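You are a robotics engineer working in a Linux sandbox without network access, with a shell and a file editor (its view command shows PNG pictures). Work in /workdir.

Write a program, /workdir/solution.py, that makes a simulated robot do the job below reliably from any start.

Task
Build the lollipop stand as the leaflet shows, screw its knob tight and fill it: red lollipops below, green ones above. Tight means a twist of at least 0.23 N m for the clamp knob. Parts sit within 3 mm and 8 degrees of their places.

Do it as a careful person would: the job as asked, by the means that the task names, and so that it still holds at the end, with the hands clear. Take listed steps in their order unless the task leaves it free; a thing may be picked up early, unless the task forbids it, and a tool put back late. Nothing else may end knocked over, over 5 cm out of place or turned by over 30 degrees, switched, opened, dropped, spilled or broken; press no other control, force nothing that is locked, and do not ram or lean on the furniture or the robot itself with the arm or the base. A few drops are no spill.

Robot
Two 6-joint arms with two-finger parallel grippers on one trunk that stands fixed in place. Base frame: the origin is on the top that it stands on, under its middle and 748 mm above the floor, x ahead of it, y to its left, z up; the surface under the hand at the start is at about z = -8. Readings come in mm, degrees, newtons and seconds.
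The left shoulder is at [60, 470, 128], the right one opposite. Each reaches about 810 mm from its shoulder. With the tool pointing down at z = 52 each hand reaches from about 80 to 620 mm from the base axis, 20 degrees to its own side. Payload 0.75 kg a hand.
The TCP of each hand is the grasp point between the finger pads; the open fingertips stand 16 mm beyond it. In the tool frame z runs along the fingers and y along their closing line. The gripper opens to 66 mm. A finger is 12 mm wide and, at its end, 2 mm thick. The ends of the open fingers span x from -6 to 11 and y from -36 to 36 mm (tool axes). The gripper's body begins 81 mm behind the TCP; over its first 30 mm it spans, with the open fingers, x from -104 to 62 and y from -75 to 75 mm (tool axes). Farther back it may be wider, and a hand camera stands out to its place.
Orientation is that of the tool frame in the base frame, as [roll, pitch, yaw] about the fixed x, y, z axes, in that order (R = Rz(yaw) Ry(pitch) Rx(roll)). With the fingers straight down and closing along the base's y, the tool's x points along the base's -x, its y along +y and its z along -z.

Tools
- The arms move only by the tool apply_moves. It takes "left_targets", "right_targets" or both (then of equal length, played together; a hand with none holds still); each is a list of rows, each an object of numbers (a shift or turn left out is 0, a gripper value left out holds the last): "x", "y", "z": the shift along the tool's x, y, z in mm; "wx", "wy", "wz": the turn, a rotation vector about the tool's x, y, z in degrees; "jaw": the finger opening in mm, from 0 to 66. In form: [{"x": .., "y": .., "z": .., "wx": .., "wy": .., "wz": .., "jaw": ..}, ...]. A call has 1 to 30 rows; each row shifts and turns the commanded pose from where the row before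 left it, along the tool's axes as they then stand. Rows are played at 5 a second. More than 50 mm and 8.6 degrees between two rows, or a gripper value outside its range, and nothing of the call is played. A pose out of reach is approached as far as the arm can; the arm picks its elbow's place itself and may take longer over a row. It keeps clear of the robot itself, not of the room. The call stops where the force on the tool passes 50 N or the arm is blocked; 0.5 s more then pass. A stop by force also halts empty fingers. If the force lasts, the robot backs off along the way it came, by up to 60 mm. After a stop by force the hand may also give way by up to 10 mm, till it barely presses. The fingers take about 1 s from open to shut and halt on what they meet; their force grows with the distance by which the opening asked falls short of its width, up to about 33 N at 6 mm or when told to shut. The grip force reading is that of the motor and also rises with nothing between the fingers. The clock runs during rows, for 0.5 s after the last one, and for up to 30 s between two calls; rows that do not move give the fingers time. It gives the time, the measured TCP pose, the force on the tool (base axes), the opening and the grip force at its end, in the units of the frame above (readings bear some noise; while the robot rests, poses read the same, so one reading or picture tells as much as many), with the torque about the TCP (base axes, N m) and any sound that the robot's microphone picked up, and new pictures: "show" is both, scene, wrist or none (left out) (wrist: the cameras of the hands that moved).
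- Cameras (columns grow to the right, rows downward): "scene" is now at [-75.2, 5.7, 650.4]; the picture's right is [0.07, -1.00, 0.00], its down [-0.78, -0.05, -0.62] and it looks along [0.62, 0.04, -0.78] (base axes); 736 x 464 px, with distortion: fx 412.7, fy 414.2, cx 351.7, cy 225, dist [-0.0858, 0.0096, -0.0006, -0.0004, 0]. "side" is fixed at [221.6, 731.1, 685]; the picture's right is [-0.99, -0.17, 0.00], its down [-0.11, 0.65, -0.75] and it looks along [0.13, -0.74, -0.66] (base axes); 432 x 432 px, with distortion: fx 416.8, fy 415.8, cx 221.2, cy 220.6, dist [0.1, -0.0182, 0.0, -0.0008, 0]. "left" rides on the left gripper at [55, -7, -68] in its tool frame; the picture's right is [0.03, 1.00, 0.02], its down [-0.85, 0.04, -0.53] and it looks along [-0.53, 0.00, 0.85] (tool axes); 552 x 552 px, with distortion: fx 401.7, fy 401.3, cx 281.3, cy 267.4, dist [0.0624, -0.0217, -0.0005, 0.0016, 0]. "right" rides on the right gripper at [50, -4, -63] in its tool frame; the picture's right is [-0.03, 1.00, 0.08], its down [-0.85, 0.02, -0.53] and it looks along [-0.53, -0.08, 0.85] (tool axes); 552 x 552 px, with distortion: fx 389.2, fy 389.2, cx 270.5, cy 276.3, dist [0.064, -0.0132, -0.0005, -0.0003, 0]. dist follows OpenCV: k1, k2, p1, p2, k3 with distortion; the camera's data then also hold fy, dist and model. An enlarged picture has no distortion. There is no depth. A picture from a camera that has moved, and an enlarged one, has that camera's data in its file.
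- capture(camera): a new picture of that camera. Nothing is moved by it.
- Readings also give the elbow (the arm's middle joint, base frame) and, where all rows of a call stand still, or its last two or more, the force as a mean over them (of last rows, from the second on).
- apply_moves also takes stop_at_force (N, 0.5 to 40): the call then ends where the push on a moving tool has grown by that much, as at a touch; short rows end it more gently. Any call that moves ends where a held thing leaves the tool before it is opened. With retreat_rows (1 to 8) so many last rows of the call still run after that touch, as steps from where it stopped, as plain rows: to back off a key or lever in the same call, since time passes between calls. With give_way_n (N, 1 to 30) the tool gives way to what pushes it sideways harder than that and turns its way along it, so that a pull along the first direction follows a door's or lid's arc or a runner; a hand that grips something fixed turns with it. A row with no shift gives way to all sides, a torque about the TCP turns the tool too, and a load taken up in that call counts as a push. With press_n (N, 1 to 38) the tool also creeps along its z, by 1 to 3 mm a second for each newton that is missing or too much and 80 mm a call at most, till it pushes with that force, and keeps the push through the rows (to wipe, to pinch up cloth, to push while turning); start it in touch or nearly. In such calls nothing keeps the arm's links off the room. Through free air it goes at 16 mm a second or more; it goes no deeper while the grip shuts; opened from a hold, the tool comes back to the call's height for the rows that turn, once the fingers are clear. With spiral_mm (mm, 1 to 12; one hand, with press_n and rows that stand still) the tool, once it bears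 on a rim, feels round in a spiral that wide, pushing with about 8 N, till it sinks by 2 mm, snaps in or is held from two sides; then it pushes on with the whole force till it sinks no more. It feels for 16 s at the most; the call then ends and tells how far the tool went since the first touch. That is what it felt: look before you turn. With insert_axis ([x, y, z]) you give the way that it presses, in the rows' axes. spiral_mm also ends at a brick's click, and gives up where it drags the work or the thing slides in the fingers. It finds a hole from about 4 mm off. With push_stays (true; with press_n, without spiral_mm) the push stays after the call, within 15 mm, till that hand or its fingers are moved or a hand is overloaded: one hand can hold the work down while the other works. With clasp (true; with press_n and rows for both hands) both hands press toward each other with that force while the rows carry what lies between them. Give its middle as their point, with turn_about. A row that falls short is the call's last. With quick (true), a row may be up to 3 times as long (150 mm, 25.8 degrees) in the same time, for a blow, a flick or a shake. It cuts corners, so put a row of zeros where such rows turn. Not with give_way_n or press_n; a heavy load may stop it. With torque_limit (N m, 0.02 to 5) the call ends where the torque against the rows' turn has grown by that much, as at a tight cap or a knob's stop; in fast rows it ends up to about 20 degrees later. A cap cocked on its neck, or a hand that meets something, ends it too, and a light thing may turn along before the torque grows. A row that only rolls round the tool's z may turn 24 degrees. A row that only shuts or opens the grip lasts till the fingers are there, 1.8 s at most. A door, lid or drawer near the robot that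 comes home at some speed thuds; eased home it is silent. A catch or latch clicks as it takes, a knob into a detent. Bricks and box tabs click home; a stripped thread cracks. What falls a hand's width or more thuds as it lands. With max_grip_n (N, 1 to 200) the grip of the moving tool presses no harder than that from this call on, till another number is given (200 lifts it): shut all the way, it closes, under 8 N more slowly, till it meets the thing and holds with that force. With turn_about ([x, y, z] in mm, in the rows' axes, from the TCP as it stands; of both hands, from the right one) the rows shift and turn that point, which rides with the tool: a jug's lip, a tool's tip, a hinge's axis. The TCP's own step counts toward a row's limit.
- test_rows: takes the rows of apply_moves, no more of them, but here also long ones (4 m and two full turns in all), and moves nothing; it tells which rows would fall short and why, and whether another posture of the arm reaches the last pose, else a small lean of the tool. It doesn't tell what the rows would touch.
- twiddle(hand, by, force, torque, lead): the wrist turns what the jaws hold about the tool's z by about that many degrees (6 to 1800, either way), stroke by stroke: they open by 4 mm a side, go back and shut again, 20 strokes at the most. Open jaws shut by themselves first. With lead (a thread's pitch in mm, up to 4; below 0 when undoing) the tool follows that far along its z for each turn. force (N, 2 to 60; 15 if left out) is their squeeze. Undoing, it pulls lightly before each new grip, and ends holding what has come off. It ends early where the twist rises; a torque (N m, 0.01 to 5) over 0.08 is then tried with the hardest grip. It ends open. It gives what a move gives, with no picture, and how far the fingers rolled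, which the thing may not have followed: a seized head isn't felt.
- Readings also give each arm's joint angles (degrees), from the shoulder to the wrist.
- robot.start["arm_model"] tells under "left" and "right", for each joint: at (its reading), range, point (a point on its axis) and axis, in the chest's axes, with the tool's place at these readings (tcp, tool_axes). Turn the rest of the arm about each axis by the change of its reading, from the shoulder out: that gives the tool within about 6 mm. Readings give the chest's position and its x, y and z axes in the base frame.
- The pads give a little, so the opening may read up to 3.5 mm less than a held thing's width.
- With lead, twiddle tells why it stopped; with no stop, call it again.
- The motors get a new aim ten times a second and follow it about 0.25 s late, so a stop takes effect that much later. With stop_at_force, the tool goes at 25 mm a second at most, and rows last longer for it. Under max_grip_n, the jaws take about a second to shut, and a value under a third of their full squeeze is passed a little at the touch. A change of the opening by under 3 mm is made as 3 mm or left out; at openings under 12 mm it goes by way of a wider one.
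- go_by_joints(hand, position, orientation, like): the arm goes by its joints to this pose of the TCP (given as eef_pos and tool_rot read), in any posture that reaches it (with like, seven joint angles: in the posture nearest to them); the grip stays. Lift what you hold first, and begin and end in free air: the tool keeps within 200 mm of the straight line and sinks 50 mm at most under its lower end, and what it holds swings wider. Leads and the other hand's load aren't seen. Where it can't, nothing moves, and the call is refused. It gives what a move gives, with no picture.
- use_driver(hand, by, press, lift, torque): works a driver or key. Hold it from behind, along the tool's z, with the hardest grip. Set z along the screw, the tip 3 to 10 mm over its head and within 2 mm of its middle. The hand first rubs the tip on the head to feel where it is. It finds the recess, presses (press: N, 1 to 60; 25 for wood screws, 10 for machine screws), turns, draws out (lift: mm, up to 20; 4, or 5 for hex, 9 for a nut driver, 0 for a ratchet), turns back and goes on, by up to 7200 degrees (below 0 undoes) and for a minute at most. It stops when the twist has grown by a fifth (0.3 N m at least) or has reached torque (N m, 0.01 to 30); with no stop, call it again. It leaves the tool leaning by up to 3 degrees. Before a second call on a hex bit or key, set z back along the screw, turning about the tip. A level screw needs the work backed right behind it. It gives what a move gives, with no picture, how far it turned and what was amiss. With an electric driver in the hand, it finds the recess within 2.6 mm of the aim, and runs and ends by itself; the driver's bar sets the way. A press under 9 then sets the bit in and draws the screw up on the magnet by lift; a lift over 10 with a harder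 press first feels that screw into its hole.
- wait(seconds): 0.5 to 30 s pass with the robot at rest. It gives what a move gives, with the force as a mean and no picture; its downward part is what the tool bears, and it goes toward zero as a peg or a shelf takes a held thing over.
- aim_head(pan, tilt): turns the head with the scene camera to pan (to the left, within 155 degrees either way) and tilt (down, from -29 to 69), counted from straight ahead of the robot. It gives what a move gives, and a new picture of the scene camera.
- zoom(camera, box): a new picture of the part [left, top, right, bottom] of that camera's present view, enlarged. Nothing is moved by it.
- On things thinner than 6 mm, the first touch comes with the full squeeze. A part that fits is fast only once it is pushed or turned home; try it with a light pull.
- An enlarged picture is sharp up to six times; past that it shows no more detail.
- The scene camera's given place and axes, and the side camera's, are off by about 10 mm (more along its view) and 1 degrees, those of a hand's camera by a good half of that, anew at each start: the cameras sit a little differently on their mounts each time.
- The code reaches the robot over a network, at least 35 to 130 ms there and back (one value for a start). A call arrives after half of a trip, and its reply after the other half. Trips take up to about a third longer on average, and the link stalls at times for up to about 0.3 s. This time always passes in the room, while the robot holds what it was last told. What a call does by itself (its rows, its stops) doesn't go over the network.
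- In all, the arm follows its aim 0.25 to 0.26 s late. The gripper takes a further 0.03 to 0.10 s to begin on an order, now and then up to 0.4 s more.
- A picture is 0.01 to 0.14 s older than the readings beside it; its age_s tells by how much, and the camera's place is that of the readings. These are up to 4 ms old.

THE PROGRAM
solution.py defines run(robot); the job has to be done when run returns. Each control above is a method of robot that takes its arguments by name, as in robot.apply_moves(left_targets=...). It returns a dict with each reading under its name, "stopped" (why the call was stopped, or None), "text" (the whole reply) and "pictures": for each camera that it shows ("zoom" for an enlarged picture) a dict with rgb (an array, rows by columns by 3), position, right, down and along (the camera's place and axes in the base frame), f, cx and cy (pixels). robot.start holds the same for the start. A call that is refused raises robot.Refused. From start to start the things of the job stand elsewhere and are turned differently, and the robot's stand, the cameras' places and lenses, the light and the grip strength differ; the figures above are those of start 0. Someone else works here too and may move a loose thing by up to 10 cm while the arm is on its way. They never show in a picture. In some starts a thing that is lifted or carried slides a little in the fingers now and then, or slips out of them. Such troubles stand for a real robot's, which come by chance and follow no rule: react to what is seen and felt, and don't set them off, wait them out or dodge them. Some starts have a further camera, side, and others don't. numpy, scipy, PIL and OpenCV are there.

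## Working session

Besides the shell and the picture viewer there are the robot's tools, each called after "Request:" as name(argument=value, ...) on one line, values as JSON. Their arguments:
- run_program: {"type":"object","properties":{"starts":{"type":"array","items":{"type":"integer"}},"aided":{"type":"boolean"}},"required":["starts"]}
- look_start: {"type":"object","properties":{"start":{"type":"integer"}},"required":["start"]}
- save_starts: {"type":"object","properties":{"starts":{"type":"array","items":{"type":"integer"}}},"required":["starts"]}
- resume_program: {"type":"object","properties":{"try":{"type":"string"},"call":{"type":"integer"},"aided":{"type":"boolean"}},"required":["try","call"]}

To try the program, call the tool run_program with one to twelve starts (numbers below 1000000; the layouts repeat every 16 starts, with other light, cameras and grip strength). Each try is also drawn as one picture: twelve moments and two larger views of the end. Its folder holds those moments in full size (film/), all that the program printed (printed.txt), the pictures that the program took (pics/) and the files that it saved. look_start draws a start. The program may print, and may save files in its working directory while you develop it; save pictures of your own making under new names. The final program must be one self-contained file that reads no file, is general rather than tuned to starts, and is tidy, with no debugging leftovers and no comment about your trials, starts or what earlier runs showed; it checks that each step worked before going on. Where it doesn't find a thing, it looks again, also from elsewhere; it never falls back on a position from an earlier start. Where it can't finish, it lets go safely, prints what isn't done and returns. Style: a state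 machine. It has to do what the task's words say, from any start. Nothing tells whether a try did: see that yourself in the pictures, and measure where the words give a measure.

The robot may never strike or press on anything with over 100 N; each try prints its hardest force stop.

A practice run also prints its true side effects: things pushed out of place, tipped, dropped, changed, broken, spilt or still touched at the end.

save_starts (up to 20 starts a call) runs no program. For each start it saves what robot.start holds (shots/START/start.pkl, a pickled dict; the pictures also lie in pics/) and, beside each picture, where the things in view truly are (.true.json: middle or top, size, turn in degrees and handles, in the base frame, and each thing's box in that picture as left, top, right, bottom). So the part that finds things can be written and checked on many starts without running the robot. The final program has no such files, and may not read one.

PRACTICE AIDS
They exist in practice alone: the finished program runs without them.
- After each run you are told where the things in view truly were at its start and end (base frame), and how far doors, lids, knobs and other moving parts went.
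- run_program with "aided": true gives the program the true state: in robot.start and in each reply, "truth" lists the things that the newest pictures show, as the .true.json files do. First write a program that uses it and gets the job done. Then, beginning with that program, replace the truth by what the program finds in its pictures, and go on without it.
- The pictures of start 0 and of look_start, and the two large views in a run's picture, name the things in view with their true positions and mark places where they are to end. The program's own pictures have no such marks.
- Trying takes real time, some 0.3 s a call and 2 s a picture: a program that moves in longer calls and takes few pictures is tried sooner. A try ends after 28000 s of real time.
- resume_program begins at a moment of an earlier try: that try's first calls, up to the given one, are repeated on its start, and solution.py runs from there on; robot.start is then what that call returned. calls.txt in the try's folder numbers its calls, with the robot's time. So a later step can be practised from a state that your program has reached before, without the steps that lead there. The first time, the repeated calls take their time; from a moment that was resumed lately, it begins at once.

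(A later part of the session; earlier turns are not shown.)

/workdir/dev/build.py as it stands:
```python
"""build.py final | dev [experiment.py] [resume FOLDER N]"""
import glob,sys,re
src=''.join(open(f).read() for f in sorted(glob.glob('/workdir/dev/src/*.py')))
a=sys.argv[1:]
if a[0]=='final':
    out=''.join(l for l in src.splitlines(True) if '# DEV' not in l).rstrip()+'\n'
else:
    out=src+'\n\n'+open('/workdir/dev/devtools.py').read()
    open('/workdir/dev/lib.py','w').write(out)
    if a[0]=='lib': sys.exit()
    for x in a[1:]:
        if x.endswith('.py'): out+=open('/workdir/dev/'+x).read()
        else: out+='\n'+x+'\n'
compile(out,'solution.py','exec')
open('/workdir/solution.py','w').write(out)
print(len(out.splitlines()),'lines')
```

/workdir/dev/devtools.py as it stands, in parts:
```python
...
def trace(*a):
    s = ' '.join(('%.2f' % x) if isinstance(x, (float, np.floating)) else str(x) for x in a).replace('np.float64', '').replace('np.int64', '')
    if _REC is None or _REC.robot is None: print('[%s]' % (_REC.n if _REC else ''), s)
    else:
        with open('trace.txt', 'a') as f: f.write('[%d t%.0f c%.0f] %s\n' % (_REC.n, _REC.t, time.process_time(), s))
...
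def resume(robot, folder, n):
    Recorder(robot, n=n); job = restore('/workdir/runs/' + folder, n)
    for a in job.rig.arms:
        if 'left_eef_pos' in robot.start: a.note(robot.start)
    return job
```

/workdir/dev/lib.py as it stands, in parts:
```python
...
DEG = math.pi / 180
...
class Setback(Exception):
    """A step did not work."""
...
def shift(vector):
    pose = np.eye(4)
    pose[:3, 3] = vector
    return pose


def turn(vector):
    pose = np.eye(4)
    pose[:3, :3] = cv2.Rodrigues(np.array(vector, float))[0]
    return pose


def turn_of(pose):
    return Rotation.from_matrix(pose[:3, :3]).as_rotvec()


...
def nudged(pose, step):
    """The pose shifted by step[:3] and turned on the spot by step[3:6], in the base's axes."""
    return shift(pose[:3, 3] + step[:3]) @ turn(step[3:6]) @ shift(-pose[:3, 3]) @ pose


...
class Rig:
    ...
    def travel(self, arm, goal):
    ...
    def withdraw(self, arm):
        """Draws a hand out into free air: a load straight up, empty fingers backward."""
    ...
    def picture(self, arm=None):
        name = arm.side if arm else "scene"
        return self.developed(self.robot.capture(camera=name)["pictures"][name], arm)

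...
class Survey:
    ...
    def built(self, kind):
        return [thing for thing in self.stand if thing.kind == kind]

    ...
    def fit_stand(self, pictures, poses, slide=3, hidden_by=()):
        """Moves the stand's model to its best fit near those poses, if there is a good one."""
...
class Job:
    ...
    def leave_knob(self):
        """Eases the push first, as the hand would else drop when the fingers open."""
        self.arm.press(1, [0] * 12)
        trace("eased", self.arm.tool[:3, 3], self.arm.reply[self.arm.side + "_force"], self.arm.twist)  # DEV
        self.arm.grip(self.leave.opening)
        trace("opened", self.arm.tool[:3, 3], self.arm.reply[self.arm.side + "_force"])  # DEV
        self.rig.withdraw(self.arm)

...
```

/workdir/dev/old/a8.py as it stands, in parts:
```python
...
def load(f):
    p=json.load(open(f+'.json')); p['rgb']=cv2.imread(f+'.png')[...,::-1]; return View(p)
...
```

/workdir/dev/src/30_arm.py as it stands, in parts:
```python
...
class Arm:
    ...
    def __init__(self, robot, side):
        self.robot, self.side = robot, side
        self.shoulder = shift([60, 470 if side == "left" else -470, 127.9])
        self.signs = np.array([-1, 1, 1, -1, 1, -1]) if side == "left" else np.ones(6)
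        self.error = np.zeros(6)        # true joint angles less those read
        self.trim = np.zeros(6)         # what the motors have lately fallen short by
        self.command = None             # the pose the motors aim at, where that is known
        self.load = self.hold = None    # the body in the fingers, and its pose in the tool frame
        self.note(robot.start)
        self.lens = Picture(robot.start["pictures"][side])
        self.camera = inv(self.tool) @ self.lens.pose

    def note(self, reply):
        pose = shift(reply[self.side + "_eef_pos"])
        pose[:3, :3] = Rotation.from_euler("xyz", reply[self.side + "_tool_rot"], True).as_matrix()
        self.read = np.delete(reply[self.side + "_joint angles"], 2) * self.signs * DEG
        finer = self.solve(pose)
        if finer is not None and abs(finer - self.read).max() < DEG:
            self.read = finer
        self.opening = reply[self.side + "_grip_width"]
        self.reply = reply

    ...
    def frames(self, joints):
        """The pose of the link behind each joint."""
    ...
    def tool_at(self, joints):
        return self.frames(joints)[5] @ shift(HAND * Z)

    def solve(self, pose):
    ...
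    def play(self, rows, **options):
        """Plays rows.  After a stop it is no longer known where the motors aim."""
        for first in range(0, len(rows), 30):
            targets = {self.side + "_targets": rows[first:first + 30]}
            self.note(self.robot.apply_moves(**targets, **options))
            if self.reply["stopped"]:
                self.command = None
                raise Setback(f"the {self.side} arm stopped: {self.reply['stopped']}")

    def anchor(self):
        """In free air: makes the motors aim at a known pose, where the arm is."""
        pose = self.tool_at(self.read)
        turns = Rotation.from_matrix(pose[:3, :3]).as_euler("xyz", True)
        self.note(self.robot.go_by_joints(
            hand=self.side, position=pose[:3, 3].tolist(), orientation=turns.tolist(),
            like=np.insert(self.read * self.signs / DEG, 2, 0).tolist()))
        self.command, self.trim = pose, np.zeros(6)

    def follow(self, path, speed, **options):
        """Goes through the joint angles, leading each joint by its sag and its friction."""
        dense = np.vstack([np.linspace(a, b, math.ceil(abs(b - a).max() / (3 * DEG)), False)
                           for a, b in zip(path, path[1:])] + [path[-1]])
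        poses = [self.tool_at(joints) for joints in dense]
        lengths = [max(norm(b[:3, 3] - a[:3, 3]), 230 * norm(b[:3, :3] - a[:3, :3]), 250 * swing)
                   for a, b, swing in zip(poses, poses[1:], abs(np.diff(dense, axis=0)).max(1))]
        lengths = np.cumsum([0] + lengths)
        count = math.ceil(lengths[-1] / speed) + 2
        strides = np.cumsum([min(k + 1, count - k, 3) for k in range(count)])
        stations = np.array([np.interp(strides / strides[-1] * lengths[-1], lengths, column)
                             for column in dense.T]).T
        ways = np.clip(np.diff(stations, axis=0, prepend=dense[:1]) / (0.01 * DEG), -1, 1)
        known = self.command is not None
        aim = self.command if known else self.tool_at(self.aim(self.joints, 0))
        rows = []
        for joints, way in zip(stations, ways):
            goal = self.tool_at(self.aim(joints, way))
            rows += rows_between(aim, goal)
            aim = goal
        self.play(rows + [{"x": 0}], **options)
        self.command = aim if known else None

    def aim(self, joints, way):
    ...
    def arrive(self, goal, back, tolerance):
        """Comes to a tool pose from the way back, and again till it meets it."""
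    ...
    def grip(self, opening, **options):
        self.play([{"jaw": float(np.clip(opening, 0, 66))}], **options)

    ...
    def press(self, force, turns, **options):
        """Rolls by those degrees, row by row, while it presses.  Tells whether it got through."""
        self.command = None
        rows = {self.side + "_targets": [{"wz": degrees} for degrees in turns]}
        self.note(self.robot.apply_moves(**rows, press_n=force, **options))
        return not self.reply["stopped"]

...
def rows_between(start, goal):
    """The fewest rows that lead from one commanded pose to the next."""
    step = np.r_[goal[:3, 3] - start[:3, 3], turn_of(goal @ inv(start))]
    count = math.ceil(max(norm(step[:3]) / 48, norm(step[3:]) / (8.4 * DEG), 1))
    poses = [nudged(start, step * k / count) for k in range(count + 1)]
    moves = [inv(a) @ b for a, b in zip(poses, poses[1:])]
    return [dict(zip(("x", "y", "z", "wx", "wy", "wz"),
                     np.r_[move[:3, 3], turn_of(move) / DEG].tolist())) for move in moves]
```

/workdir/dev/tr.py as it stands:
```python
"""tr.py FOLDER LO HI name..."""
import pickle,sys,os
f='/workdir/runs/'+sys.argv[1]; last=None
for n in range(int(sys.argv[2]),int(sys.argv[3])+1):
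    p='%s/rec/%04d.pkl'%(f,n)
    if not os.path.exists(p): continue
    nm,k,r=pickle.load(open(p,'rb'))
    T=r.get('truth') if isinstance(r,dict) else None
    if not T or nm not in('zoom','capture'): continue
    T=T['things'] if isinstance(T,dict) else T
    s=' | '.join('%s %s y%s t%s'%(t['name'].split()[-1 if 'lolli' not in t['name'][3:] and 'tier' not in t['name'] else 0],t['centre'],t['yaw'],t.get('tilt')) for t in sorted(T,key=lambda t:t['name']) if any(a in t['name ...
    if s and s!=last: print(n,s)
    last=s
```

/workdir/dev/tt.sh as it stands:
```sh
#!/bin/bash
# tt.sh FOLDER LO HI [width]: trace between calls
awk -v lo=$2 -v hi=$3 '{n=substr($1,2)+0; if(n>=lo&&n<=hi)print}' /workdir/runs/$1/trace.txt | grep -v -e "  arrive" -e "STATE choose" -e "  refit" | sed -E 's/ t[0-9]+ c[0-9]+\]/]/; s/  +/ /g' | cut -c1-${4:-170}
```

```bash
cd /workdir/dev; for s in 0 1 2 3 5 7 8 9; do echo "== $s: strokes $(grep '] stroke' ../runs/018_start$s/trace.txt | awk '{printf "%s ",$5}') seat $(grep '] seat ' ../runs/018_start$s/trace.txt | sed -E 's/.*measured one ([-0-9.]+ [-0-9.]+).*/\1/' | tr '\n' ';')"; grep -e "] twist" ../runs/018_start$s/trace.txt | sed -E 's/ t[0-9]+ c[0-9]+\]/]/; s/  +/ /g'; done; python - <<'E'
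import pickle
for n in range(446,466):
    nm,k,r=pickle.load(open('/workdir/runs/018_start11/rec/%04d.pkl'%n,'rb'))
    print(n,k.get('press_n'),r['right_eef_pos'],r['right_tool_rot'],r['right_force'],r['right_ft_torque'],r['right_joint angles'])
E
```

```text
== 0: strokes 0.04 0.05 0.05 0.04 0.05 0.01 0.01  seat -35.67 -0.17;
[505] twist 0.22 -36.29 [292.1 40.65 142.93] 27.70 [-7.4, 13.0, 17.7]
[506] twist 0.21 -34.40 [293.41 39.65 143.26] 27.70 [-3.0, 3.6, 22.6]
[507] twist 0.18 -32.69 [293.71 40.04 143.15] 27.70 [-1.5, 1.7, 27.5]
[508] twist 0.18 -30.49 [294.92 40.54 142.95] 27.70 [-3.9, 6.4, 22.2]
[509] twist 0.24 -28.65 [295.73 40.94 142.75] 27.70 [-1.3, 4.0, 26.2]
[510] twist 0.31 -27.05 [295.93 40.94 142.75] 27.70 [-1.4, 3.1, 23.5]
[511] twist 0.32 -25.47 [296.23 40.84 142.75] 27.70 [-1.8, 3.6, 23.4]
[512] twist 0.31 -23.17 [296.73 40.83 142.65] 27.70 [-0.7, 1.4, 27.2]
[513] twist 0.36 -21.57 [296.84 40.83 142.66] 27.70 [-1.6, 4.8, 22.0]
[514] twist 0.43 -19.85 [297.54 40.73 142.57] 27.70 [-2.1, 4.2, 21.2]
[515] twist 0.38 -17.52 [298.24 40.53 142.27] 27.70 [-0.4, 4.0, 26.2]
[516] twist 0.46 -16.09 [298.24 40.53 142.28] 27.70 [-2.8, 6.6, 24.4]
[517] twist 0.49 -14.43 [298.35 40.53 142.28] 27.70 [-4.2, 6.9, 23.0]
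== 1: strokes 0.01 -0.03 0.00 0.03 0.02 0.00  seat 56.82 -0.18;
[451] twist 0.08 56.70 [295.07 107.74 144.31] 28.40 [-1.9, 2.7, 23.5]
[452] twist 0.25 57.78 [295.07 107.73 144.32] 28.40 [-3.7, 6.0, 22.7]
[453] twist 0.31 59.72 [295.07 107.64 144.3 ] 28.40 [-3.8, 5.3, 24.0]
[454] twist 0.33 61.17 [295.16 107.63 144.32] 28.40 [-3.5, 6.2, 22.7]
[455] twist 0.41 63.12 [295.16 107.64 144.31] 28.40 [-3.5, 6.9, 23.6]
[456] twist 0.40 64.71 [295.16 107.64 144.21] 28.40 [-3.8, 7.1, 22.3]
== 2: strokes 0.07 -0.01 0.02 0.06 0.05 0.06  seat -97.04 -0.15;
[473] twist 0.10 -97.00 [ 274.85 -119.72 166.32] 31.80 [-2.0, -4.1, 25.2]
[474] twist 0.19 -95.20 [ 274.85 -119.72 166.32] 31.80 [-5.3, -8.1, 21.0]
[475] twist 0.21 -93.76 [ 274.75 -119.81 166.22] 31.80 [-4.9, -9.0, 22.3]
[476] twist 0.24 -91.91 [ 274.75 -119.81 166.11] 31.80 [-4.8, -7.8, 23.1]
[477] twist 0.28 -90.31 [ 274.75 -119.81 166.11] 31.80 [-5.1, -10.9, 21.8]
[478] twist 0.29 -88.19 [ 274.75 -119.81 166.12] 31.80 [-5.5, -10.0, 21.7]
[479] twist 0.38 -86.73 [ 274.75 -119.81 166.12] 31.80 [-5.5, -10.2, 21.9]
[480] twist 0.38 -84.88 [ 274.75 -119.71 166.01] 31.80 [-5.4, -10.3, 22.5]
[481] twist 0.44 -83.09 [ 274.85 -119.81 165.92] 31.80 [-6.3, -9.5, 22.8]
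[482] twist 0.46 -81.28 [ 274.75 -119.91 165.92] 31.80 [-5.2, -10.5, 23.7]
== 3: strokes 0.04 0.07 0.04 0.04 0.03 0.02 0.05  seat 62.51 -0.17;
[496] twist -0.02 62.56 [240.49 27.45 144.92] 28.80 [-0.9, -4.0, 26.3]
[497] twist 0.22 63.25 [240.59 27.65 144.92] 28.80 [-1.4, -3.8, 24.1]
[498] twist 0.26 64.97 [240.59 27.45 144.83] 28.80 [-4.0, -11.8, 19.1]
[499] twist 0.29 66.98 [240.69 27.65 144.74] 28.80 [-0.7, -3.0, 27.2]
[500] twist 0.35 68.55 [240.59 27.54 144.53] 28.80 [-0.5, -4.3, 23.3]
[501] twist 0.41 70.55 [240.59 27.54 144.52] 28.80 [-2.7, -10.3, 20.6]
[502] twist 0.42 72.14 [240.78 27.43 144.33] 28.80 [-2.6, -9.2, 21.7]
== 5: strokes 0.01 0.02 0.02 0.03 0.02 0.04  seat 98.65 -0.20;
[469] twist 0.19 97.61 [283.43 156.71 150.28] 29.30 [-4.6, 5.6, 21.4]
[470] twist 0.26 99.38 [284.74 155.83 149.96] 29.30 [-1.2, 2.0, 24.1]
[471] twist 0.28 100.98 [284.74 155.83 149.96] 29.30 [-2.7, 2.9, 22.4]
[472] twist 0.32 102.75 [284.94 155.63 149.95] 29.30 [-2.4, 2.1, 24.8]
[473] twist 0.33 104.59 [285.14 155.23 150.05] 29.30 [-1.7, -0.1, 21.5]
[474] twist 0.32 107.02 [285.65 154.84 149.94] 29.30 [0.4, -0.7, 26.1]
[475] twist 0.39 108.23 [285.85 154.64 149.94] 29.30 [-1.3, 0.3, 23.0]
[476] twist 0.44 110.03 [286.15 154.34 149.93] 29.30 [-1.5, 1.0, 24.0]
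== 7: strokes 0.14 0.06 0.06 0.08 0.05 0.06 0.03 0.04  seat -122.55 -0.17;
[539] twist 0.09 -122.78 [274.13 40.21 160.08] 30.90 [-3.5, 7.7, 20.5]
[540] twist 0.12 -121.32 [274.56 39.4 160.16] 30.90 [-2.2, 4.4, 25.0]
[541] twist 0.20 -119.39 [275.09 38.81 159.63] 31.10 [-1.0, 1.8, 27.4]
[542] twist 0.23 -117.49 [275.08 38.78 159.67] 31.10 [-1.3, 2.4, 22.5]
[543] twist 0.34 -116.40 [275.09 38.79 159.65] 31.10 [-1.7, 3.1, 22.9]
[544] twist 0.27 -114.31 [275.3 38.6 159.52] 31.10 [-3.8, 7.3, 22.1]
[545] twist 0.31 -112.33 [275.71 38.19 159.81] 31.30 [-2.7, 4.6, 25.6]
[546] twist 0.42 -110.68 [275.71 38.08 159.73] 31.30 [-3.1, 3.8, 23.7]
[547] twist 0.44 -109.04 [276.04 37.71 159.66] 31.30 [-5.9, 11.1, 17.1]
== 8: strokes 0.03 0.06 0.02 0.05 0.04 0.03  seat -39.52 -0.11;
[494] twist 0.14 -39.41 [341.29 -97.16 149.44] 29.00 [-3.4, -5.8, 22.7]
[495] twist 0.16 -38.08 [341.29 -97.16 149.35] 29.00 [-2.9, -5.0, 24.4]
[496] twist 0.15 -35.62 [341.19 -97.05 149.36] 29.00 [-5.5, -9.3, 22.9]
[497] twist 0.21 -34.16 [341.19 -96.96 149.25] 29.00 [-1.7, -2.6, 24.3]
[498] twist 0.23 -32.42 [341.09 -96.95 149.26] 29.00 [-3.0, -3.3, 21.1]
[499] twist 0.29 -30.73 [341.09 -96.85 149.26] 29.00 [-1.9, -3.3, 25.2]
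[500] twist 0.35 -28.68 [341.09 -96.75 149.16] 29.00 [-2.3, -4.2, 22.5]
[501] twist 0.36 -27.04 [340.98 -96.75 149.16] 29.00 [-0.6, -4.3, 25.4]
[502] twist 0.44 -25.20 [340.88 -96.55 149.17] 29.00 [-1.3, -3.6, 24.8]
[503] twist 0.35 -22.89 [340.58 -96.14 149.07] 29.00 [-2.4, -4.0, 21.3]
[504] twist 0.38 -20.84 [339.86 -95.34 148.98] 29.00 [-2.3, -3.2, 26.6]
[505] twist 0.50 -19.89 [339.86 -95.25 148.98] 29.00 [-4.3, -6.1, 21.8]
[506] twist 0.40 -16.90 [338.94 -93.95 148.77] 29.00 [-4.3, -3.5, 24.3]
== 9: strokes 0.01 0.05 0.06 0.05 0.01 0.03  seat 22.62 -0.25;
[700] twist 0.16 21.42 [312.83 27.59 151.24] 28.40 [-1.3, 2.3, 22.9]
[701] twist 0.24 22.82 [312.99 27.31 150.74] 28.40 [-2.3, 2.6, 23.7]
[702] twist 0.29 23.82 [312.97 27.35 149.69] 28.40 [-3.0, 3.2, 22.3]
[703] twist 0.41 25.82 [312.74 27.76 148.98] 28.40 [-1.6, 2.3, 22.2]
[704] twist 0.42 27.52 [313.46 28.27 148.82] 28.40 [-0.7, 1.3, 24.3]
446 None [314.5, -19.9, 147.9] [178.7, -0.1, 29.8] [-6.8, -10.6, -4.4] [0.22, -0.2, -0.03] [61.0, 34.6, 0.0, 54.2, -1.2, 91.9, -148.9]
447 None [315.0, -20.5, 139.9] [178.5, -0.2, 29.9] [8.9, 15.5, 3.4] [-0.23, 0.22, 0.01] [61.0, 34.4, 0.0, 56.0, -1.4, 90.1, -148.9]
448 None [313.9, -20.0, 140.3] [178.4, -0.2, 30.0] [-0.9, -0.8, 0.6] [0.26, -0.11, 0.01] [61.2, 34.4, 0.0, 55.9, -1.5, 90.3, -148.9]
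449 10 [315.5, -17.8, 138.4] [-178.6, 2.5, -119.9] [1.5, 2.6, 13.6] [0.13, -0.04, 0.01] [61.1, 32.4, 0.0, 59.7, -1.5, 85.4, 1.1]
450 10 [316.5, -19.2, 138.0] [178.9, 2.4, 174.6] [-6.6, -11.4, -0.3] [0.21, -0.26, -0.04] [61.0, 32.6, 0.0, 59.5, -1.7, 85.9, 66.5]
451 20 [316.4, -19.2, 138.1] [177.7, 2.9, 175.0] [-1.9, -1.5, 21.8] [-0.99, 0.39, 0.03] [61.0, 31.5, 0.0, 61.5, -1.7, 83.8, 66.1]
452 20 [316.5, -19.3, 138.1] [177.3, 3.2, 174.5] [-1.4, -3.2, 25.6] [-0.9, 0.46, 0.19] [61.1, 31.1, 0.0, 62.1, -1.8, 83.1, 66.6]
453 20 [316.8, -19.4, 138.1] [177.2, 3.1, 172.9] [-2.5, -3.7, 24.5] [-0.99, 0.34, 0.25] [61.0, 31.1, 0.0, 62.1, -1.8, 83.1, 68.2]
454 20 [317.0, -19.7, 137.8] [177.0, 3.1, 170.8] [-1.5, -2.4, 24.3] [-0.97, 0.38, 0.25] [61.0, 31.0, 0.0, 62.3, -1.8, 82.8, 70.2]
455 20 [317.5, -19.9, 137.9] [176.8, 3.0, 168.7] [-2.5, -4.5, 22.5] [-1.0, 0.48, 0.26] [60.9, 31.0, 0.0, 62.3, -1.8, 82.8, 72.2]
456 20 [318.2, -20.0, 137.9] [176.7, 2.9, 166.8] [-1.9, -3.4, 27.1] [-0.99, 0.48, 0.24] [60.9, 30.9, 0.0, 62.4, -1.9, 82.6, 74.1]
457 20 [318.7, -20.2, 137.9] [176.6, 3.0, 164.7] [-3.2, -7.6, 24.2] [-0.97, 0.47, 0.26] [60.9, 30.9, 0.0, 62.4, -2.0, 82.6, 76.3]
458 20 [319.3, -20.6, 138.1] [176.4, 2.8, 162.7] [-8.4, -16.9, 17.2] [-0.47, 0.09, 0.28] [60.8, 30.8, 0.0, 62.6, -2.0, 82.4, 78.1]
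459 20 [319.8, -20.9, 138.1] [176.3, 2.7, 160.7] [-10.4, -19.6, 22.0] [-0.42, 0.05, 0.26] [60.7, 30.8, 0.0, 62.6, -2.0, 82.4, 80.1]
460 20 [320.0, -21.1, 137.9] [176.2, 2.6, 159.1] [-7.9, -15.4, 23.9] [-0.73, 0.27, 0.28] [60.7, 30.8, 0.0, 62.6, -2.0, 82.4, 81.6]
461 20 [320.3, -21.3, 137.9] [176.1, 2.5, 157.2] [-7.7, -17.3, 23.5] [-0.43, 0.11, 0.36] [60.7, 30.8, 0.0, 62.6, -2.0, 82.4, 83.5]
462 20 [320.7, -21.4, 138.0] [176.0, 2.4, 155.0] [-7.1, -15.0, 25.1] [-0.44, 0.2, 0.36] [60.6, 30.8, 0.0, 62.6, -2.0, 82.4, 85.6]
463 20 [320.8, -21.6, 138.0] [176.0, 2.2, 153.2] [-10.2, -21.1, 22.1] [-0.39, 0.15, 0.43] [60.6, 30.8, 0.0, 62.6, -2.0, 82.5, 87.4]
464 20 [321.4, -22.0, 138.0] [175.8, 2.1, 151.4] [-3.8, -10.5, 28.0] [-0.66, 0.18, 0.45] [60.5, 30.8, 0.0, 62.7, -2.0, 82.3, 89.2]
465 1 [321.1, -22.4, 137.8] [177.1, 1.9, 149.5] [-6.4, -13.2, 5.4] [0.02, -0.11, 0.14] [60.5, 31.8, 0.0, 61.0, -1.9, 84.3, 91.0]
```

```bash
cd /workdir/dev; python tr.py 018_start11 430 480 knob "small" foot | cut -c1-160; for a in "0 490 530" "1 436 470" "2 460 495" "3 480 515" "5 455 490" "7 525 560" "8 480 520" "9 685 720"; do set -- $a; echo == $1; python tr.py 018_start$1 $2 $3 knob small foot | cut -c1-160; done; ls ../runs/01[4-7]_start4/trace.txt; grep -h twist ../runs/016_start4/trace.txt | head -40 | cut -c1-100
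```

```text
439 knob [314.0, -18.0, 140.0] y6.0 t0 | foot [314.0, -18.0, 65.0] y-55.0 t0 | small [314.0, -18.0, 108.0] y125.0 t0
471 knob [313.0, -17.0, 139.0] y136.0 t0 | small [313.0, -17.0, 108.0] y127.0 t0
475 knob [313.0, -17.0, 139.0] y136.0 t0 | foot [313.0, -17.0, 65.0] y-55.0 t0 | small [313.0, -17.0, 108.0] y127.0 t0
477 knob [313.0, -17.0, 139.0] y136.0 t0 | small [313.0, -17.0, 108.0] y127.0 t0
== 0
495 knob [293.0, 42.0, 133.0] y136.0 t0 | foot [293.0, 42.0, 63.0] y-127.0 t0 | small [293.0, 41.0, 107.0] y144.0 t0
524 knob [298.0, 42.0, 132.0] y0.0 t0 | small [298.0, 41.0, 107.0] y135.0 t0
528 knob [298.0, 42.0, 132.0] y0.0 t0 | foot [298.0, 42.0, 63.0] y-135.0 t0 | small [298.0, 41.0, 107.0] y135.0 t0
== 1
444 knob [295.0, 107.0, 137.0] y19.0 t0 | foot [295.0, 107.0, 66.0] y-89.0 t0 | small [295.0, 107.0, 110.0] y1.0 t0
462 knob [295.0, 107.0, 136.0] y164.0 t0 | small [295.0, 107.0, 110.0] y0.0 t0
466 knob [295.0, 107.0, 136.0] y164.0 t0 | foot [295.0, 107.0, 66.0] y-89.0 t0 | small [295.0, 107.0, 110.0] y0.0 t0
== 2
465 knob [276.0, -119.0, 157.0] y164.0 t0 | foot [276.0, -119.0, 78.0] y-87.0 t0 | small [276.0, -119.0, 127.0] y-87.0 t0
488 knob [276.0, -118.0, 157.0] y96.0 t0 | small [276.0, -119.0, 127.0] y-88.0 t0
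492 knob [276.0, -118.0, 157.0] y96.0 t0 | foot [276.0, -118.0, 78.0] y-87.0 t0 | small [276.0, -119.0, 127.0] y-88.0 t0
== 3
487 knob [236.0, 31.0, 139.0] y114.0 t0 | foot [236.0, 31.0, 67.0] y-42.0 t0 | small [237.0, 30.0, 112.0] y47.0 t0
510 knob [236.0, 31.0, 138.0] y-106.0 t0 | small [236.0, 31.0, 112.0] y46.0 t0
== 5
462 knob [283.0, 156.0, 145.0] y176.0 t0 | foot [283.0, 156.0, 72.0] y-136.0 t0 | small [283.0, 156.0, 117.0] y44.0 t0
484 knob [285.0, 153.0, 144.0] y-90.0 t0 | small [285.0, 153.0, 117.0] y37.0 t0
488 knob [285.0, 153.0, 144.0] y-90.0 t0 | foot [285.0, 153.0, 72.0] y-143.0 t0 | small [285.0, 153.0, 117.0] y37.0 t0
== 7
531 knob [282.0, 41.0, 152.0] y131.0 t0 | foot [282.0, 41.0, 74.0] y-129.0 t0 | small [281.0, 41.0, 123.0] y51.0 t0
554 knob [284.0, 38.0, 151.0] y90.0 t0 | small [284.0, 39.0, 123.0] y47.0 t0
== 8
488 knob [342.0, -97.0, 141.0] y37.0 t0 | foot [342.0, -97.0, 69.0] y-81.0 t0 | small [342.0, -97.0, 114.0] y9.0 t0
513 knob [340.0, -95.0, 141.0] y-94.0 t0 | small [340.0, -94.0, 114.0] y4.0 t0
517 knob [340.0, -95.0, 141.0] y-94.0 t0 | foot [340.0, -95.0, 69.0] y-86.0 t0 | small [340.0, -94.0, 114.0] y4.0 t0
== 9
687 knob [315.0, 32.0, 143.0] y134.0 t0 | foot [315.0, 32.0, 71.0] y-92.0 t0 | small [315.0, 31.0, 116.0] y178.0 t0
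711 knob [314.0, 31.0, 143.0] y-39.0 t0 | small [315.0, 30.0, 116.0] y178.0 t0
718 knob [314.0, 31.0, 143.0] y-39.0 t0 | foot [314.0, 31.0, 71.0] y-91.0 t0 | small [315.0, 30.0, 116.0] y178.0 t0
../runs/014_start4/trace.txt
../runs/015_start4/trace.txt
../runs/016_start4/trace.txt
../runs/017_start4/trace.txt
```

```bash
cd /workdir/dev; cp -r src old/src_1300; cat ed.py; python - <<'E'
from ed import *
f='src/30_arm.py'
s=open(f).read()
s=s.replace('''        self.shoulder = shift([60, 470 if side == "left" else -470, 127.9])
''','''        self.nominal = shift([60, 470 if side == "left" else -470, 127.9])
        self.shoulder = self.nominal    # the readings keep to the nominal one
''')
s=s.replace("finer = self.solve(pose)","finer = self.solve(self.shoulder @ inv(self.nominal) @ pose)")
s=s.replace('''        """Plays rows.  After a stop it is no longer known where the motors aim."""
        for first in range(0, len(rows), 30):
            targets = {self.side + "_targets": rows[first:first + 30]}
            self.note(self.robot.apply_moves(**targets, **options))
            if self.reply["stopped"]:
                self.command = None
                raise Setback(f"the {self.side} arm stopped: {self.reply['stopped']}")
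''','''        """Plays rows.  After a stop it is no longer known where the motors aim."""
        for first in range(0, len(rows), 30):
            targets = {self.side + "_targets": rows[first:first + 30]}
            self.note(self.robot.apply_moves(**targets, **options))
            if self.reply["stopped"] or "out of reach" in self.reply["text"]:
                self.command = None
                why = self.reply["stopped"] or "a pose is out of its reach"
                raise Setback(f"the {self.side} arm stopped: {why}")

    def allows(self, path):
        """Whether the robot's own check lets the arm go through the joint angles."""
        lengths = np.cumsum([0, *norm(np.diff(path, axis=0), axis=1)])
        stations = np.array([np.interp(np.linspace(0, lengths[-1], 30), lengths, column)
                             for column in np.transpose(path)]).T
        poses = [self.command] + [self.tool_at(self.aim(joints, 0)) for joints in stations]
        reply = self.robot.test_rows(**{self.side + "_targets": rows_through(poses)})
        return "fall short" not in reply["text"]
''')
s=s.replace('''        pose = self.tool_at(self.read)
        turns = Rotation.from_matrix(pose[:3, :3]).as_euler("xyz", True)
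''','''        self.trim = np.zeros(6)
        aim = self.tool_at(self.aim(self.joints, 0))
        pose = self.nominal @ inv(self.shoulder) @ aim
        turns = Rotation.from_matrix(pose[:3, :3]).as_euler("xyz", True)
''')
s=s.replace("        self.command, self.trim = pose, np.zeros(6)\n","        self.command = aim\n")
s=s.replace('''    poses = [nudged(start, step * k / count) for k in range(count + 1)]
    moves =''','''    return rows_through([nudged(start, step * k / count) for k in range(count + 1)])


def rows_through(poses):
    moves =''')
open(f,'w').write(s)
E
cat > e3.py <<'E'

def run(robot):
    job = resume(robot, '018_start11', 395)
    rig, arm = job.rig, job.arm
    for a in rig.arms:
        a.command = None
    knob = job.survey.built("knob")[0]
    def truth():
        T = job.robot.capture(camera='scene')['truth']; T = T['things'] if isinstance(T, dict) else T
        T2 = job.robot.capture(camera=arm.side)['truth']; T2 = T2['things'] if isinstance(T2, dict) else T2
        D = {t['name']: t for t in T + T2}
        return ' '.join('%s %s y%s' % (n[-4:], D[n]['centre'], D[n]['yaw']) for n in ('clamp knob', 'lollipop stand foot') if n in D)
    def tool():
        joints = arm.solve(knob.pose @ shift(24 * Z) @ turn(Y * math.pi))
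        return arm.tool_at(np.r_[joints[:5], -150 * DEG])
    def log(tag):
        trace(tag, 'twist', arm.twist, 'roll', arm.joints[5] / DEG, arm.tool[:3, 3], 'tilt', arm.tool[:2, 2] / DEG, arm.reply[arm.side + '_force'], arm.reply[arm.side + '_ft_torque'])
    def take():
        arm.grip(job.leave.opening)
        rig.travel(arm, arm.solve(shift(35 * Z) @ tool()))
        job.survey.fit_stand([rig.picture(arm)], [job.survey.stand[0].pose], 4)
        arm.arrive(tool(), Z, 1.0)
        arm.grip(0, max_grip_n=200)
        log('gripped')
        return arm.joints
    def bear(q, force, roll, rows=1):
        F = arm.frames(q); T = arm.tool_at(q)[:3, 3]
        lever = np.array([f[1, ax] * (T - f[:3, 3])[0] - f[0, ax] * (T - f[:3, 3])[1] for f, ax in zip(F, (2, 1, 1, 2, 1, 2))])
        goal = arm.tool_at(arm.aim(np.r_[q[:5], roll * DEG], 0) + 0.4 * DEG * force * lever / 1000)
        step = np.r_[goal[:3, 3] - arm.command[:3, 3], turn_of(goal @ inv(arm.command))]
        n = max(rows, math.ceil(norm(step[3:]) / (8.4 * DEG)))
        arm.play(rows_through([nudged(arm.command, step * k / n) for k in range(n + 1)]))
        arm.command = goal
    def off(q, roll):
        bear(q, 0, roll - 2, 8); log('eased'); arm.grip(job.leave.opening); log('open'); rig.withdraw(arm); trace(truth())
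    q = take(); roll = -150
    for force in (0, 10, 20, 28):
        bear(q, force, roll, 6); log('F%d' % force)
        for step in (2, 2, 2, 2, 15, 15, 15, 15):
            roll += step; bear(q, force, roll); log('  F%d' % force)
    off(q, roll)
    q = take()
    for force in (10, 20):
        arm.press(force, [0] * 6, push_stays=True)
        for k in range(10):
            arm.press(force, [1, 1, 0, 0], push_stays=True); log('  P%d' % force)
    job.leave_knob(); trace(truth())
    for stroke in range(7):
        q = take(); roll = -150; bear(q, 20, roll, 8); tw = []
        while roll < 150 and arm.twist < 0.7 and len(tw) < 50:
            near = arm.twist > 0.17
            roll += 2 if near else 12; bear(q, 20, roll); tw.append(arm.twist)
            if near: log('  near')
        trace('stroke', np.array(tw)); log('end')
        done = roll < 150
        off(q, roll)
        if done: break
    q = take(); roll = -150; bear(q, 28, roll, 8)
    for k in range(8):
        roll -= 2; bear(q, 28, roll); log('  back')
    off(q, roll + 3)
E
sed -i "s/^    for a in job.rig.arms:\$/    for a in job.rig.arms:\n        if not hasattr(a, 'nominal'): a.nominal = shift([60, 470 if a.side == 'left' else -470, 127.9])/" devtools.py; tail -7 devtools.py; python build.py dev e3.py
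```

```text
import glob
def sub(a,b,n=1):
    hits=[f for f in sorted(glob.glob('/workdir/dev/src/*.py')) if a in open(f).read()]
    c=sum(open(f).read().count(a) for f in hits)
    assert c==n or (n is None and c),'%d hits for: %s'%(c,a[:90])
    for f in hits: s=open(f).read(); open(f,'w').write(s.replace(a,b))
def between(a,z,b):
    """replaces from a up to (not including) z"""
    hits=[f for f in sorted(glob.glob('/workdir/dev/src/*.py')) if a in open(f).read()]
    assert len(hits)==1 and open(hits[0]).read().count(a)==1,'hits %s for: %s'%(hits,a[:90])
    s=open(hits[0]).read(); i=s.index(a); j=s.index(z,i+len(a)) if z else len(s); open(hits[0],'w').write(s[:i]+b+s[j:])
def checkpoint(job): pass
def resume(robot, folder, n):
    Recorder(robot, n=n); job = restore('/workdir/runs/' + folder, n)
    for a in job.rig.arms:
        if not hasattr(a, 'nominal'): a.nominal = shift([60, 470 if a.side == 'left' else -470, 127.9])
        if 'left_eef_pos' in robot.start: a.note(robot.start)
    return job
2224 lines
```

Request:
resume_program(try="018_start11", call=395, aided=true)

```text
start 11: the program ran to its end; ended at 892 s after 151 calls; force stops 0; side effects: none; picture: runs/022_start11/film.png
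truly, at the start (base frame, mm): large tier middle [225.0, 312.0, 6.0], turned 157.0 degrees; small tier middle [287.0, -226.0, 6.0], turned 81.0 degrees; spacer sleeve middle [110.0, -146.0, 13.0], turned -164.0 degrees; red lollipop middle [199.0, -17.0, 1.0], turned -121.0 degrees; green lollipop middle [443.0, 96.0, 27.0], turned 167.0 degrees; green lollipop middle [447.0, 104.0, 10.0], turned -100.0 degrees; red lollipop middle [486.0, 63.0, 1.0], turned 69.0 degrees; green lollipop middle [491.0, -132.0, 1.0], turned 23.0 degrees; red lollipop middle [537.0, -379.0, 1.0], turned -93.0 degrees; green lollipop middle [451.0, -288.0, 5.0], turned 146.0 degrees; red lollipop middle [286.0, -386.0, 1.0], turned 119.0 degrees; clamp knob middle [330.0, -305.0, 6.0], turned -108.0 degrees; lollipop stand foot middle [314.0, -18.0, 65.0], turned -55.0 degrees; lollipop holder middle [427.0, -184.0, 10.0], turned -92.0 degrees; lollipop holder middle [432.0, 191.0, 10.0], turned -75.0 degrees; leaflet middle [677.0, 51.0, 119.0], turned -81.0 degrees
truly, at the end (base frame, mm): large tier middle [321.0, -23.0, 43.0], turned 81.0 degrees; small tier middle [322.0, -23.0, 108.0], turned 84.0 degrees; spacer sleeve middle [321.0, -24.0, 76.0], turned -174.0 degrees; red lollipop middle [199.0, -17.0, 1.0], turned -121.0 degrees; green lollipop middle [443.0, 96.0, 27.0], turned 167.0 degrees; green lollipop middle [447.0, 104.0, 10.0], turned -100.0 degrees; red lollipop middle [486.0, 63.0, 1.0], turned 69.0 degrees; green lollipop middle [491.0, -132.0, 1.0], turned 23.0 degrees; red lollipop middle [537.0, -379.0, 1.0], turned -93.0 degrees; green lollipop middle [451.0, -288.0, 5.0], turned 146.0 degrees; red lollipop middle [286.0, -386.0, 1.0], turned 119.0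 degrees; clamp knob middle [321.0, -23.0, 141.0], turned -120.0 degrees; lollipop stand foot middle [321.0, -23.0, 65.0], turned -100.0 degrees; lollipop holder middle [427.0, -184.0, 10.0], turned -92.0 degrees; lollipop holder middle [432.0, 191.0, 10.0], turned -75.0 degrees; leaflet middle [677.0, 51.0, 119.0], turned -81.0 degrees
```

```bash
cd /workdir/dev; ./tt.sh 022_start11 0 2000 150 | sed -E 's/twist //; s/ roll//; s/ tilt//' | awk 'NR<66 || NR%3==0 || !/near/' 
```

```text
[400] stand [0.51 0.85 0. ] -0.17 0.53
[403] gripped 0.00 -149.73 [313.02 -22.11 143.68] [ 0.1 -0.16] [0.4, 1.2, 5.9] [0.05, 0.1, 0.0]
[404] F0 0.01 -149.93 [313.02 -22.11 143.68] [ 0.1 -0.15] [0.7, 0.9, -1.1] [0.03, 0.09, 0.01]
[405] F0 -0.03 -148.11 [313.02 -22.11 143.68] [ 0.16 -0.15] [0.1, -0.4, -1.9] [0.29, -0.04, -0.02]
[406] F0 0.00 -146.22 [313.02 -22.11 143.68] [ 0.13 -0.19] [-0.9, -0.8, -2.3] [0.29, 0.02, 0.01]
[407] F0 0.03 -144.30 [313.01 -22.21 143.68] [ 0.19 -0.2 ] [-0.4, -1.4, -2.3] [0.26, -0.01, 0.04]
[408] F0 0.05 -142.40 [313.01 -22.21 143.68] [ 0.16 -0.24] [0.4, -0.5, -2.9] [0.12, 0.13, 0.05]
[409] F0 0.01 -127.54 [313.11 -22.41 143.68] [ 0.13 -0.22] [1.0, 1.5, -2.6] [0.17, -0.17, 0.02]
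[410] F0 0.01 -112.53 [313.21 -22.51 143.57] [ 0.18 -0.28] [4.8, 8.9, 5.5] [-0.09, 0.1, 0.01]
[411] F0 -0.01 -97.36 [313.11 -22.81 143.58] [ 0.12 -0.27] [6.3, 10.7, 6.5] [-0.17, 0.07, -0.01]
[412] F0 0.00 -82.48 [313. -23.01 143.48] [ 0.06 -0.26] [3.2, 5.4, 3.2] [-0.06, 0.09, 0.0]
[413] F10 -0.01 -82.16 [312.9 -23.1 143.39] [ 0.18 -0.11] [4.7, 8.4, 20.3] [-0.31, 0.24, -0.02]
[414] F10 0.05 -80.36 [312.9 -23.1 143.39] [ 0.16 -0.16] [-4.1, -7.8, 12.6] [0.31, -0.24, 0.06]
[415] F10 0.02 -78.80 [312.9 -23.1 143.39] [ 0.06 -0.13] [3.5, 5.7, 17.3] [-0.14, -0.09, 0.02]
[416] F10 0.06 -76.17 [312.9 -23.1 143.38] [ 0.09 -0.25] [-4.8, -9.2, 13.0] [0.37, -0.02, 0.07]
[417] F10 0.03 -74.26 [312.9 -23.1 143.38] [ 0.13 -0.23] [2.9, 5.2, 18.7] [-0.12, 0.14, 0.02]
[418] F10 0.04 -59.46 [312.7 -23.1 143.28] [ 0.06 -0.3 ] [-3.3, -6.7, 14.2] [0.22, -0.14, 0.05]
[419] F10 0.04 -44.23 [312.5 -23.1 143.28] [ 0.08 -0.3 ] [-2.4, -4.4, 15.3] [0.2, -0.11, 0.05]
[420] F10 0.03 -29.49 [312.19 -23.2 143.18] [ 0.08 -0.4 ] [-2.2, -4.9, 15.3] [0.17, -0.02, 0.03]
[421] F10 0.05 -14.30 [312.09 -23.19 143.08] [ 0.05 -0.37] [-2.6, -3.2, 16.0] [0.1, -0.06, 0.05]
[422] F20 -0.01 -14.07 [311.88 -23.21 137.57] [-0.2 -0.82] [-0.6, -3.5, 27.3] [-0.04, 0.22, -0.02]
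[423] F20 0.05 -12.77 [311.88 -23.21 137.57] [-0.23 -0.84] [-4.0, -3.4, 26.8] [0.03, -0.05, 0.05]
[424] F20 0.05 -10.75 [311.88 -23.21 137.57] [-0.16 -0.82] [-2.9, -4.8, 27.4] [0.13, -0.14, 0.06]
[425] F20 0.08 -8.75 [311.78 -23.11 137.47] [-0.21 -0.85] [-2.9, -4.2, 26.6] [0.2, -0.18, 0.09]
[426] F20 0.05 -6.76 [311.78 -23.11 137.47] [-0.23 -0.79] [-3.6, -5.5, 26.4] [0.26, -0.15, 0.06]
[427] F20 0.17 7.56 [311.58 -23. 137.47] [-0.23 -0.8 ] [-0.7, -2.0, 27.9] [-0.16, 0.19, 0.16]
[428] F20 0.09 23.04 [311.38 -22.81 137.27] [-0.15 -0.86] [-1.6, -3.0, 26.1] [-0.2, 0.17, 0.08]
[429] F20 0.28 36.94 [311.49 -22.61 137.17] [-0.14 -0.78] [-0.7, -1.4, 27.1] [-0.23, 0.17, 0.27]
[430] F20 0.22 52.20 [312.09 -22.42 137.05] [ 0.11 -0.82] [1.7, 2.7, 28.0] [-0.31, 0.12, 0.21]
[431] F28 0.11 53.19 [312.09 -22.42 136.95] [ 0.08 -0.85] [-2.2, -4.2, 38.4] [0.22, -0.18, 0.12]
[432] F28 0.22 54.56 [312.09 -22.42 136.96] [ 0.04 -0.78] [-2.4, -5.0, 35.5] [0.16, -0.25, 0.23]
[433] F28 0.24 56.59 [312.09 -22.42 136.85] [ 0.08 -0.81] [2.9, 4.8, 41.6] [-0.32, 0.27, 0.23]
[434] F28 0.27 58.36 [312.09 -22.42 136.86] [ 0.03 -0.75] [2.5, 4.9, 41.7] [-0.34, 0.3, 0.26]
[435] F28 0.12 61.17 [310.16 -21.93 124.64] [-0.67 -1.89] [1.7, 2.9, 36.7] [0.18, 0.12, 0.12]
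[436] F28 0.58 73.17 [307.74 -21.22 116.64] [-1.24 -2.45] [4.0, 8.5, 27.8] [0.59, 0.25, 0.57]
[437] F28 1.06 85.49 [302.95 -19.66 116.87] [-1.68 -2.6 ] [0.3, 0.5, 29.6] [1.51, -0.03, 1.05]
[438] F28 0.87 101.45 [293.27 -15.45 116.82] [-2.23 -2.64] [-3.3, -1.2, 27.5] [1.34, 0.19, 0.84]
[439] F28 1.17 114.67 [286.61 -10.77 116.86] [-2.42 -2.22] [1.0, 9.7, 32.2] [1.3, 0.29, 1.13]
[440] eased 0.03 120.14 [311.66 -22.84 125.66] [-1.04 -1.81] [3.2, 6.1, -5.4] [0.35, -0.02, 0.03]
[441] open -0.02 120.16 [313.48 -23.44 134.84] [-0.21 -1.24] [0.4, -0.3, -5.9] [0.24, -0.15, -0.01]
[444] knob [322.0, -26.0, 141.0] y-1.0 foot [322.0, -26.0, 65.0] y-102.0
[448] stand [ 7.13 -7.51 0. ] 2.94 0.24
[457] gripped -0.01 -150.04 [320. -26.47 145.99] [0.27 0.16] [10.6, 12.5, 4.9] [-0.24, 0.13, -0.02]
[459] P10 0.06 -148.20 [319.99 -27.46 145.41] [0.93 1.01] [5.3, 3.4, 14.7] [-0.52, 0.16, 0.04]
[460] P10 0.07 -146.70 [319.99 -27.46 145.31] [0.99 1.09] [5.9, 2.3, 15.9] [-0.58, 0.05, 0.05]
[461] P10 0.06 -144.80 [319.89 -27.36 145.31] [0.96 1.11] [4.7, 2.2, 13.9] [-0.58, -0.05, 0.04]
[462] P10 0.07 -142.38 [319.89 -27.36 145.21] [1.03 1.15] [4.4, 2.4, 13.5] [-0.49, 0.03, 0.05]
[463] P10 0.02 -140.50 [319.89 -27.46 145.21] [1.01 1.17] [3.9, -0.2, 13.6] [-0.56, -0.11, 0.0]
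[464] P10 0.05 -138.48 [319.99 -27.16 145.21] [1.09 1.22] [4.7, 0.4, 17.6] [-0.71, -0.01, 0.02]
[465] P10 0.04 -136.58 [319.89 -27.26 145.11] [1.15 1.36] [4.6, 1.3, 14.8] [-0.53, -0.04, 0.02]
[466] P10 -0.01 -134.49 [319.79 -27.56 145.02] [1.15 1.37] [4.7, 1.9, 17.2] [-0.61, 0.05, -0.03]
[467] P10 0.04 -132.36 [319.9 -26.96 145.02] [1.31 1.62] [3.6, -1.1, 19.8] [-0.61, 0.2, 0.02]
[468] P10 0.01 -130.25 [319.9 -27.06 144.92] [1.41 1.74] [-0.5, -6.4, 9.3] [-0.06, -0.12, 0.01]
[470] P20 0.02 -128.11 [320.34 -25.37 143.94] [2.02 2.81] [2.3, -3.2, 23.4] [-0.56, 0.16, 0.0]
[471] P20 0.06 -126.80 [320.34 -25.38 143.64] [2.06 2.83] [2.9, -2.6, 24.4] [-0.66, 0.06, 0.03]
[472] P20 0.06 -124.93 [320.54 -25.38 143.34] [2.02 2.82] [1.2, -3.8, 24.2] [-0.65, 0.05, 0.03]
[473] P20 0.04 -122.53 [320.54 -25.38 143.04] [2. 2.78] [2.0, -2.7, 24.6] [-0.64, 0.04, 0.01]
[474] P20 0.04 -120.54 [320.54 -25.38 142.84] [1.98 2.77] [1.4, -2.5, 24.2] [-0.59, 0.04, 0.01]
[475] P20 0.02 -118.25 [320.85 -24.69 140.94] [2.08 3.05] [-1.5, -8.0, 21.4] [-0.28, -0.05, 0.0]
[476] P20 0.06 -116.46 [320.85 -24.69 140.75] [2.06 3.05] [-0.1, -4.3, 25.9] [-0.55, 0.17, 0.04]
[477] P20 0.02 -114.25 [320.85 -24.69 140.75] [2.06 3.04] [-0.8, -6.8, 23.7] [-0.38, 0.01, 0.0]
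[478] P20 0.06 -112.25 [320.85 -24.69 140.65] [2.06 3.04] [1.0, -5.1, 26.5] [-0.6, 0.19, 0.04]
[479] P20 0.07 -110.56 [320.86 -24.69 140.65] [2.05 3.06] [-0.3, -7.4, 23.8] [-0.39, 0.06, 0.05]
[480] eased [320.41 -26.48 139.32] [-3.2, -12.8, 2.0] -0.01
[481] opened [320.29 -27.57 139.13] [-5.7, -9.8, -4.2]
[484] knob [321.0, -25.0, 141.0] y-39.0 foot [321.0, -25.0, 65.0] y-102.0
[488] stand [ 6.75 -7.02 0. ] 2.79 0.25
[495] gripped -0.02 -150.23 [319.39 -26.67 145.38] [ 0.37 -0.01] [10.1, 13.0, 4.0] [-0.3, 0.26, -0.03]
[502] near 0.46 -91.22 [318.95 -28.57 137.68] [-0.16 -0.67] [-3.0, -9.1, 25.6] [0.18, 0.09, 0.46]
[505] near 0.55 -85.17 [318.75 -28.37 137.58] [-0.11 -0.67] [-4.5, -8.0, 24.9] [-0.02, 0.18, 0.55]
[508] near 0.18 -77.70 [318.85 -28.27 137.48] [-0.16 -0.65] [-5.9, -13.5, 24.7] [0.37, -0.08, 0.19]
[511] near 0.28 -72.18 [318.95 -28.17 137.47] [-0.09 -0.69] [-2.3, -7.7, 25.5] [-0.1, 0.25, 0.27]
[514] near 0.37 -66.58 [319.05 -28.08 137.47] [-0.07 -0.67] [-2.0, -6.6, 26.8] [-0.17, 0.34, 0.36]
[517] near 0.76 -62.59 [319.15 -28.08 137.47] [-0.08 -0.69] [-2.3, -9.8, 25.0] [-0.03, 0.21, 0.75]
[517] stroke [0.08 0.13 0.1 0.08 0.4 0.46 0.45 0.49 0.55 0.27 0.17 0.18 0.22 0.3 0.28 0.29 0.3 0.37 0.46 0.63 0.76]
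[517] end 0.76 -62.59 [319.15 -28.08 137.47] [-0.08 -0.69] [-2.3, -9.8, 25.0] [-0.03, 0.21, 0.75]
[518] eased 0.30 -62.43 [319.26 -27.88 137.38] [-0.14 -0.61] [3.1, 1.2, -0.5] [-0.03, -0.02, 0.3]
[519] open 0.02 -60.41 [318.38 -26.57 138.49] [-0.11 -0.38] [-1.6, -3.3, -4.7] [0.04, -0.17, 0.02]
[522] knob [322.0, -25.0, 141.0] y-135.0 foot [322.0, -25.0, 65.0] y-102.0
[525] stand [ 7.15 -6.6 0. ] 1.59 0.25
[532] gripped 0.02 -149.99 [319.59 -27.07 146.37] [ 0.24 -0.2 ] [8.9, 12.9, 5.6] [-0.2, 0.19, 0.01]
[534] back -0.09 -151.28 [319.13 -29.67 137.47] [-0.28 -1.04] [-3.9, -8.1, 39.1] [0.35, -0.03, -0.08]
[535] back -0.13 -153.30 [319.23 -29.67 137.47] [-0.3 -1.06] [-3.5, -7.7, 40.5] [0.51, -0.06, -0.12]
[536] back -0.15 -155.32 [319.23 -29.77 137.47] [-0.3 -0.94] [-4.0, -8.4, 40.5] [0.49, -0.04, -0.14]
[537] back -0.15 -157.13 [319.23 -29.77 137.47] [-0.33 -0.97] [-3.4, -6.1, 40.2] [0.29, 0.01, -0.15]
[538] back -0.32 -158.52 [319.23 -29.77 137.47] [-0.28 -0.95] [-3.6, -5.2, 40.2] [0.16, 0.1, -0.32]
[539] back -0.27 -159.83 [319.23 -29.77 137.47] [-0.32 -0.99] [-2.8, -5.6, 39.9] [0.16, 0.12, -0.27]
[540] back -0.39 -161.81 [319.33 -29.57 137.47] [-0.26 -0.96] [-2.5, -5.2, 38.8] [0.15, 0.29, -0.4]
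[541] back -0.41 -163.51 [319.53 -29.48 137.37] [-0.21 -0.93] [-1.7, -5.3, 39.7] [0.18, 0.25, -0.41]
[542] eased -0.02 -164.91 [318.64 -28.67 137.67] [-0.24 -0.84] [0.6, 1.6, -0.7] [-0.2, 0.13, -0.03]
[543] open 0.00 -164.95 [319.65 -28.18 137.77] [-0.09 -0.7 ] [-2.7, -4.7, -1.7] [0.21, -0.19, 0.01]
[546] knob [321.0, -23.0, 141.0] y-120.0 foot [321.0, -23.0, 65.0] y-100.0
```

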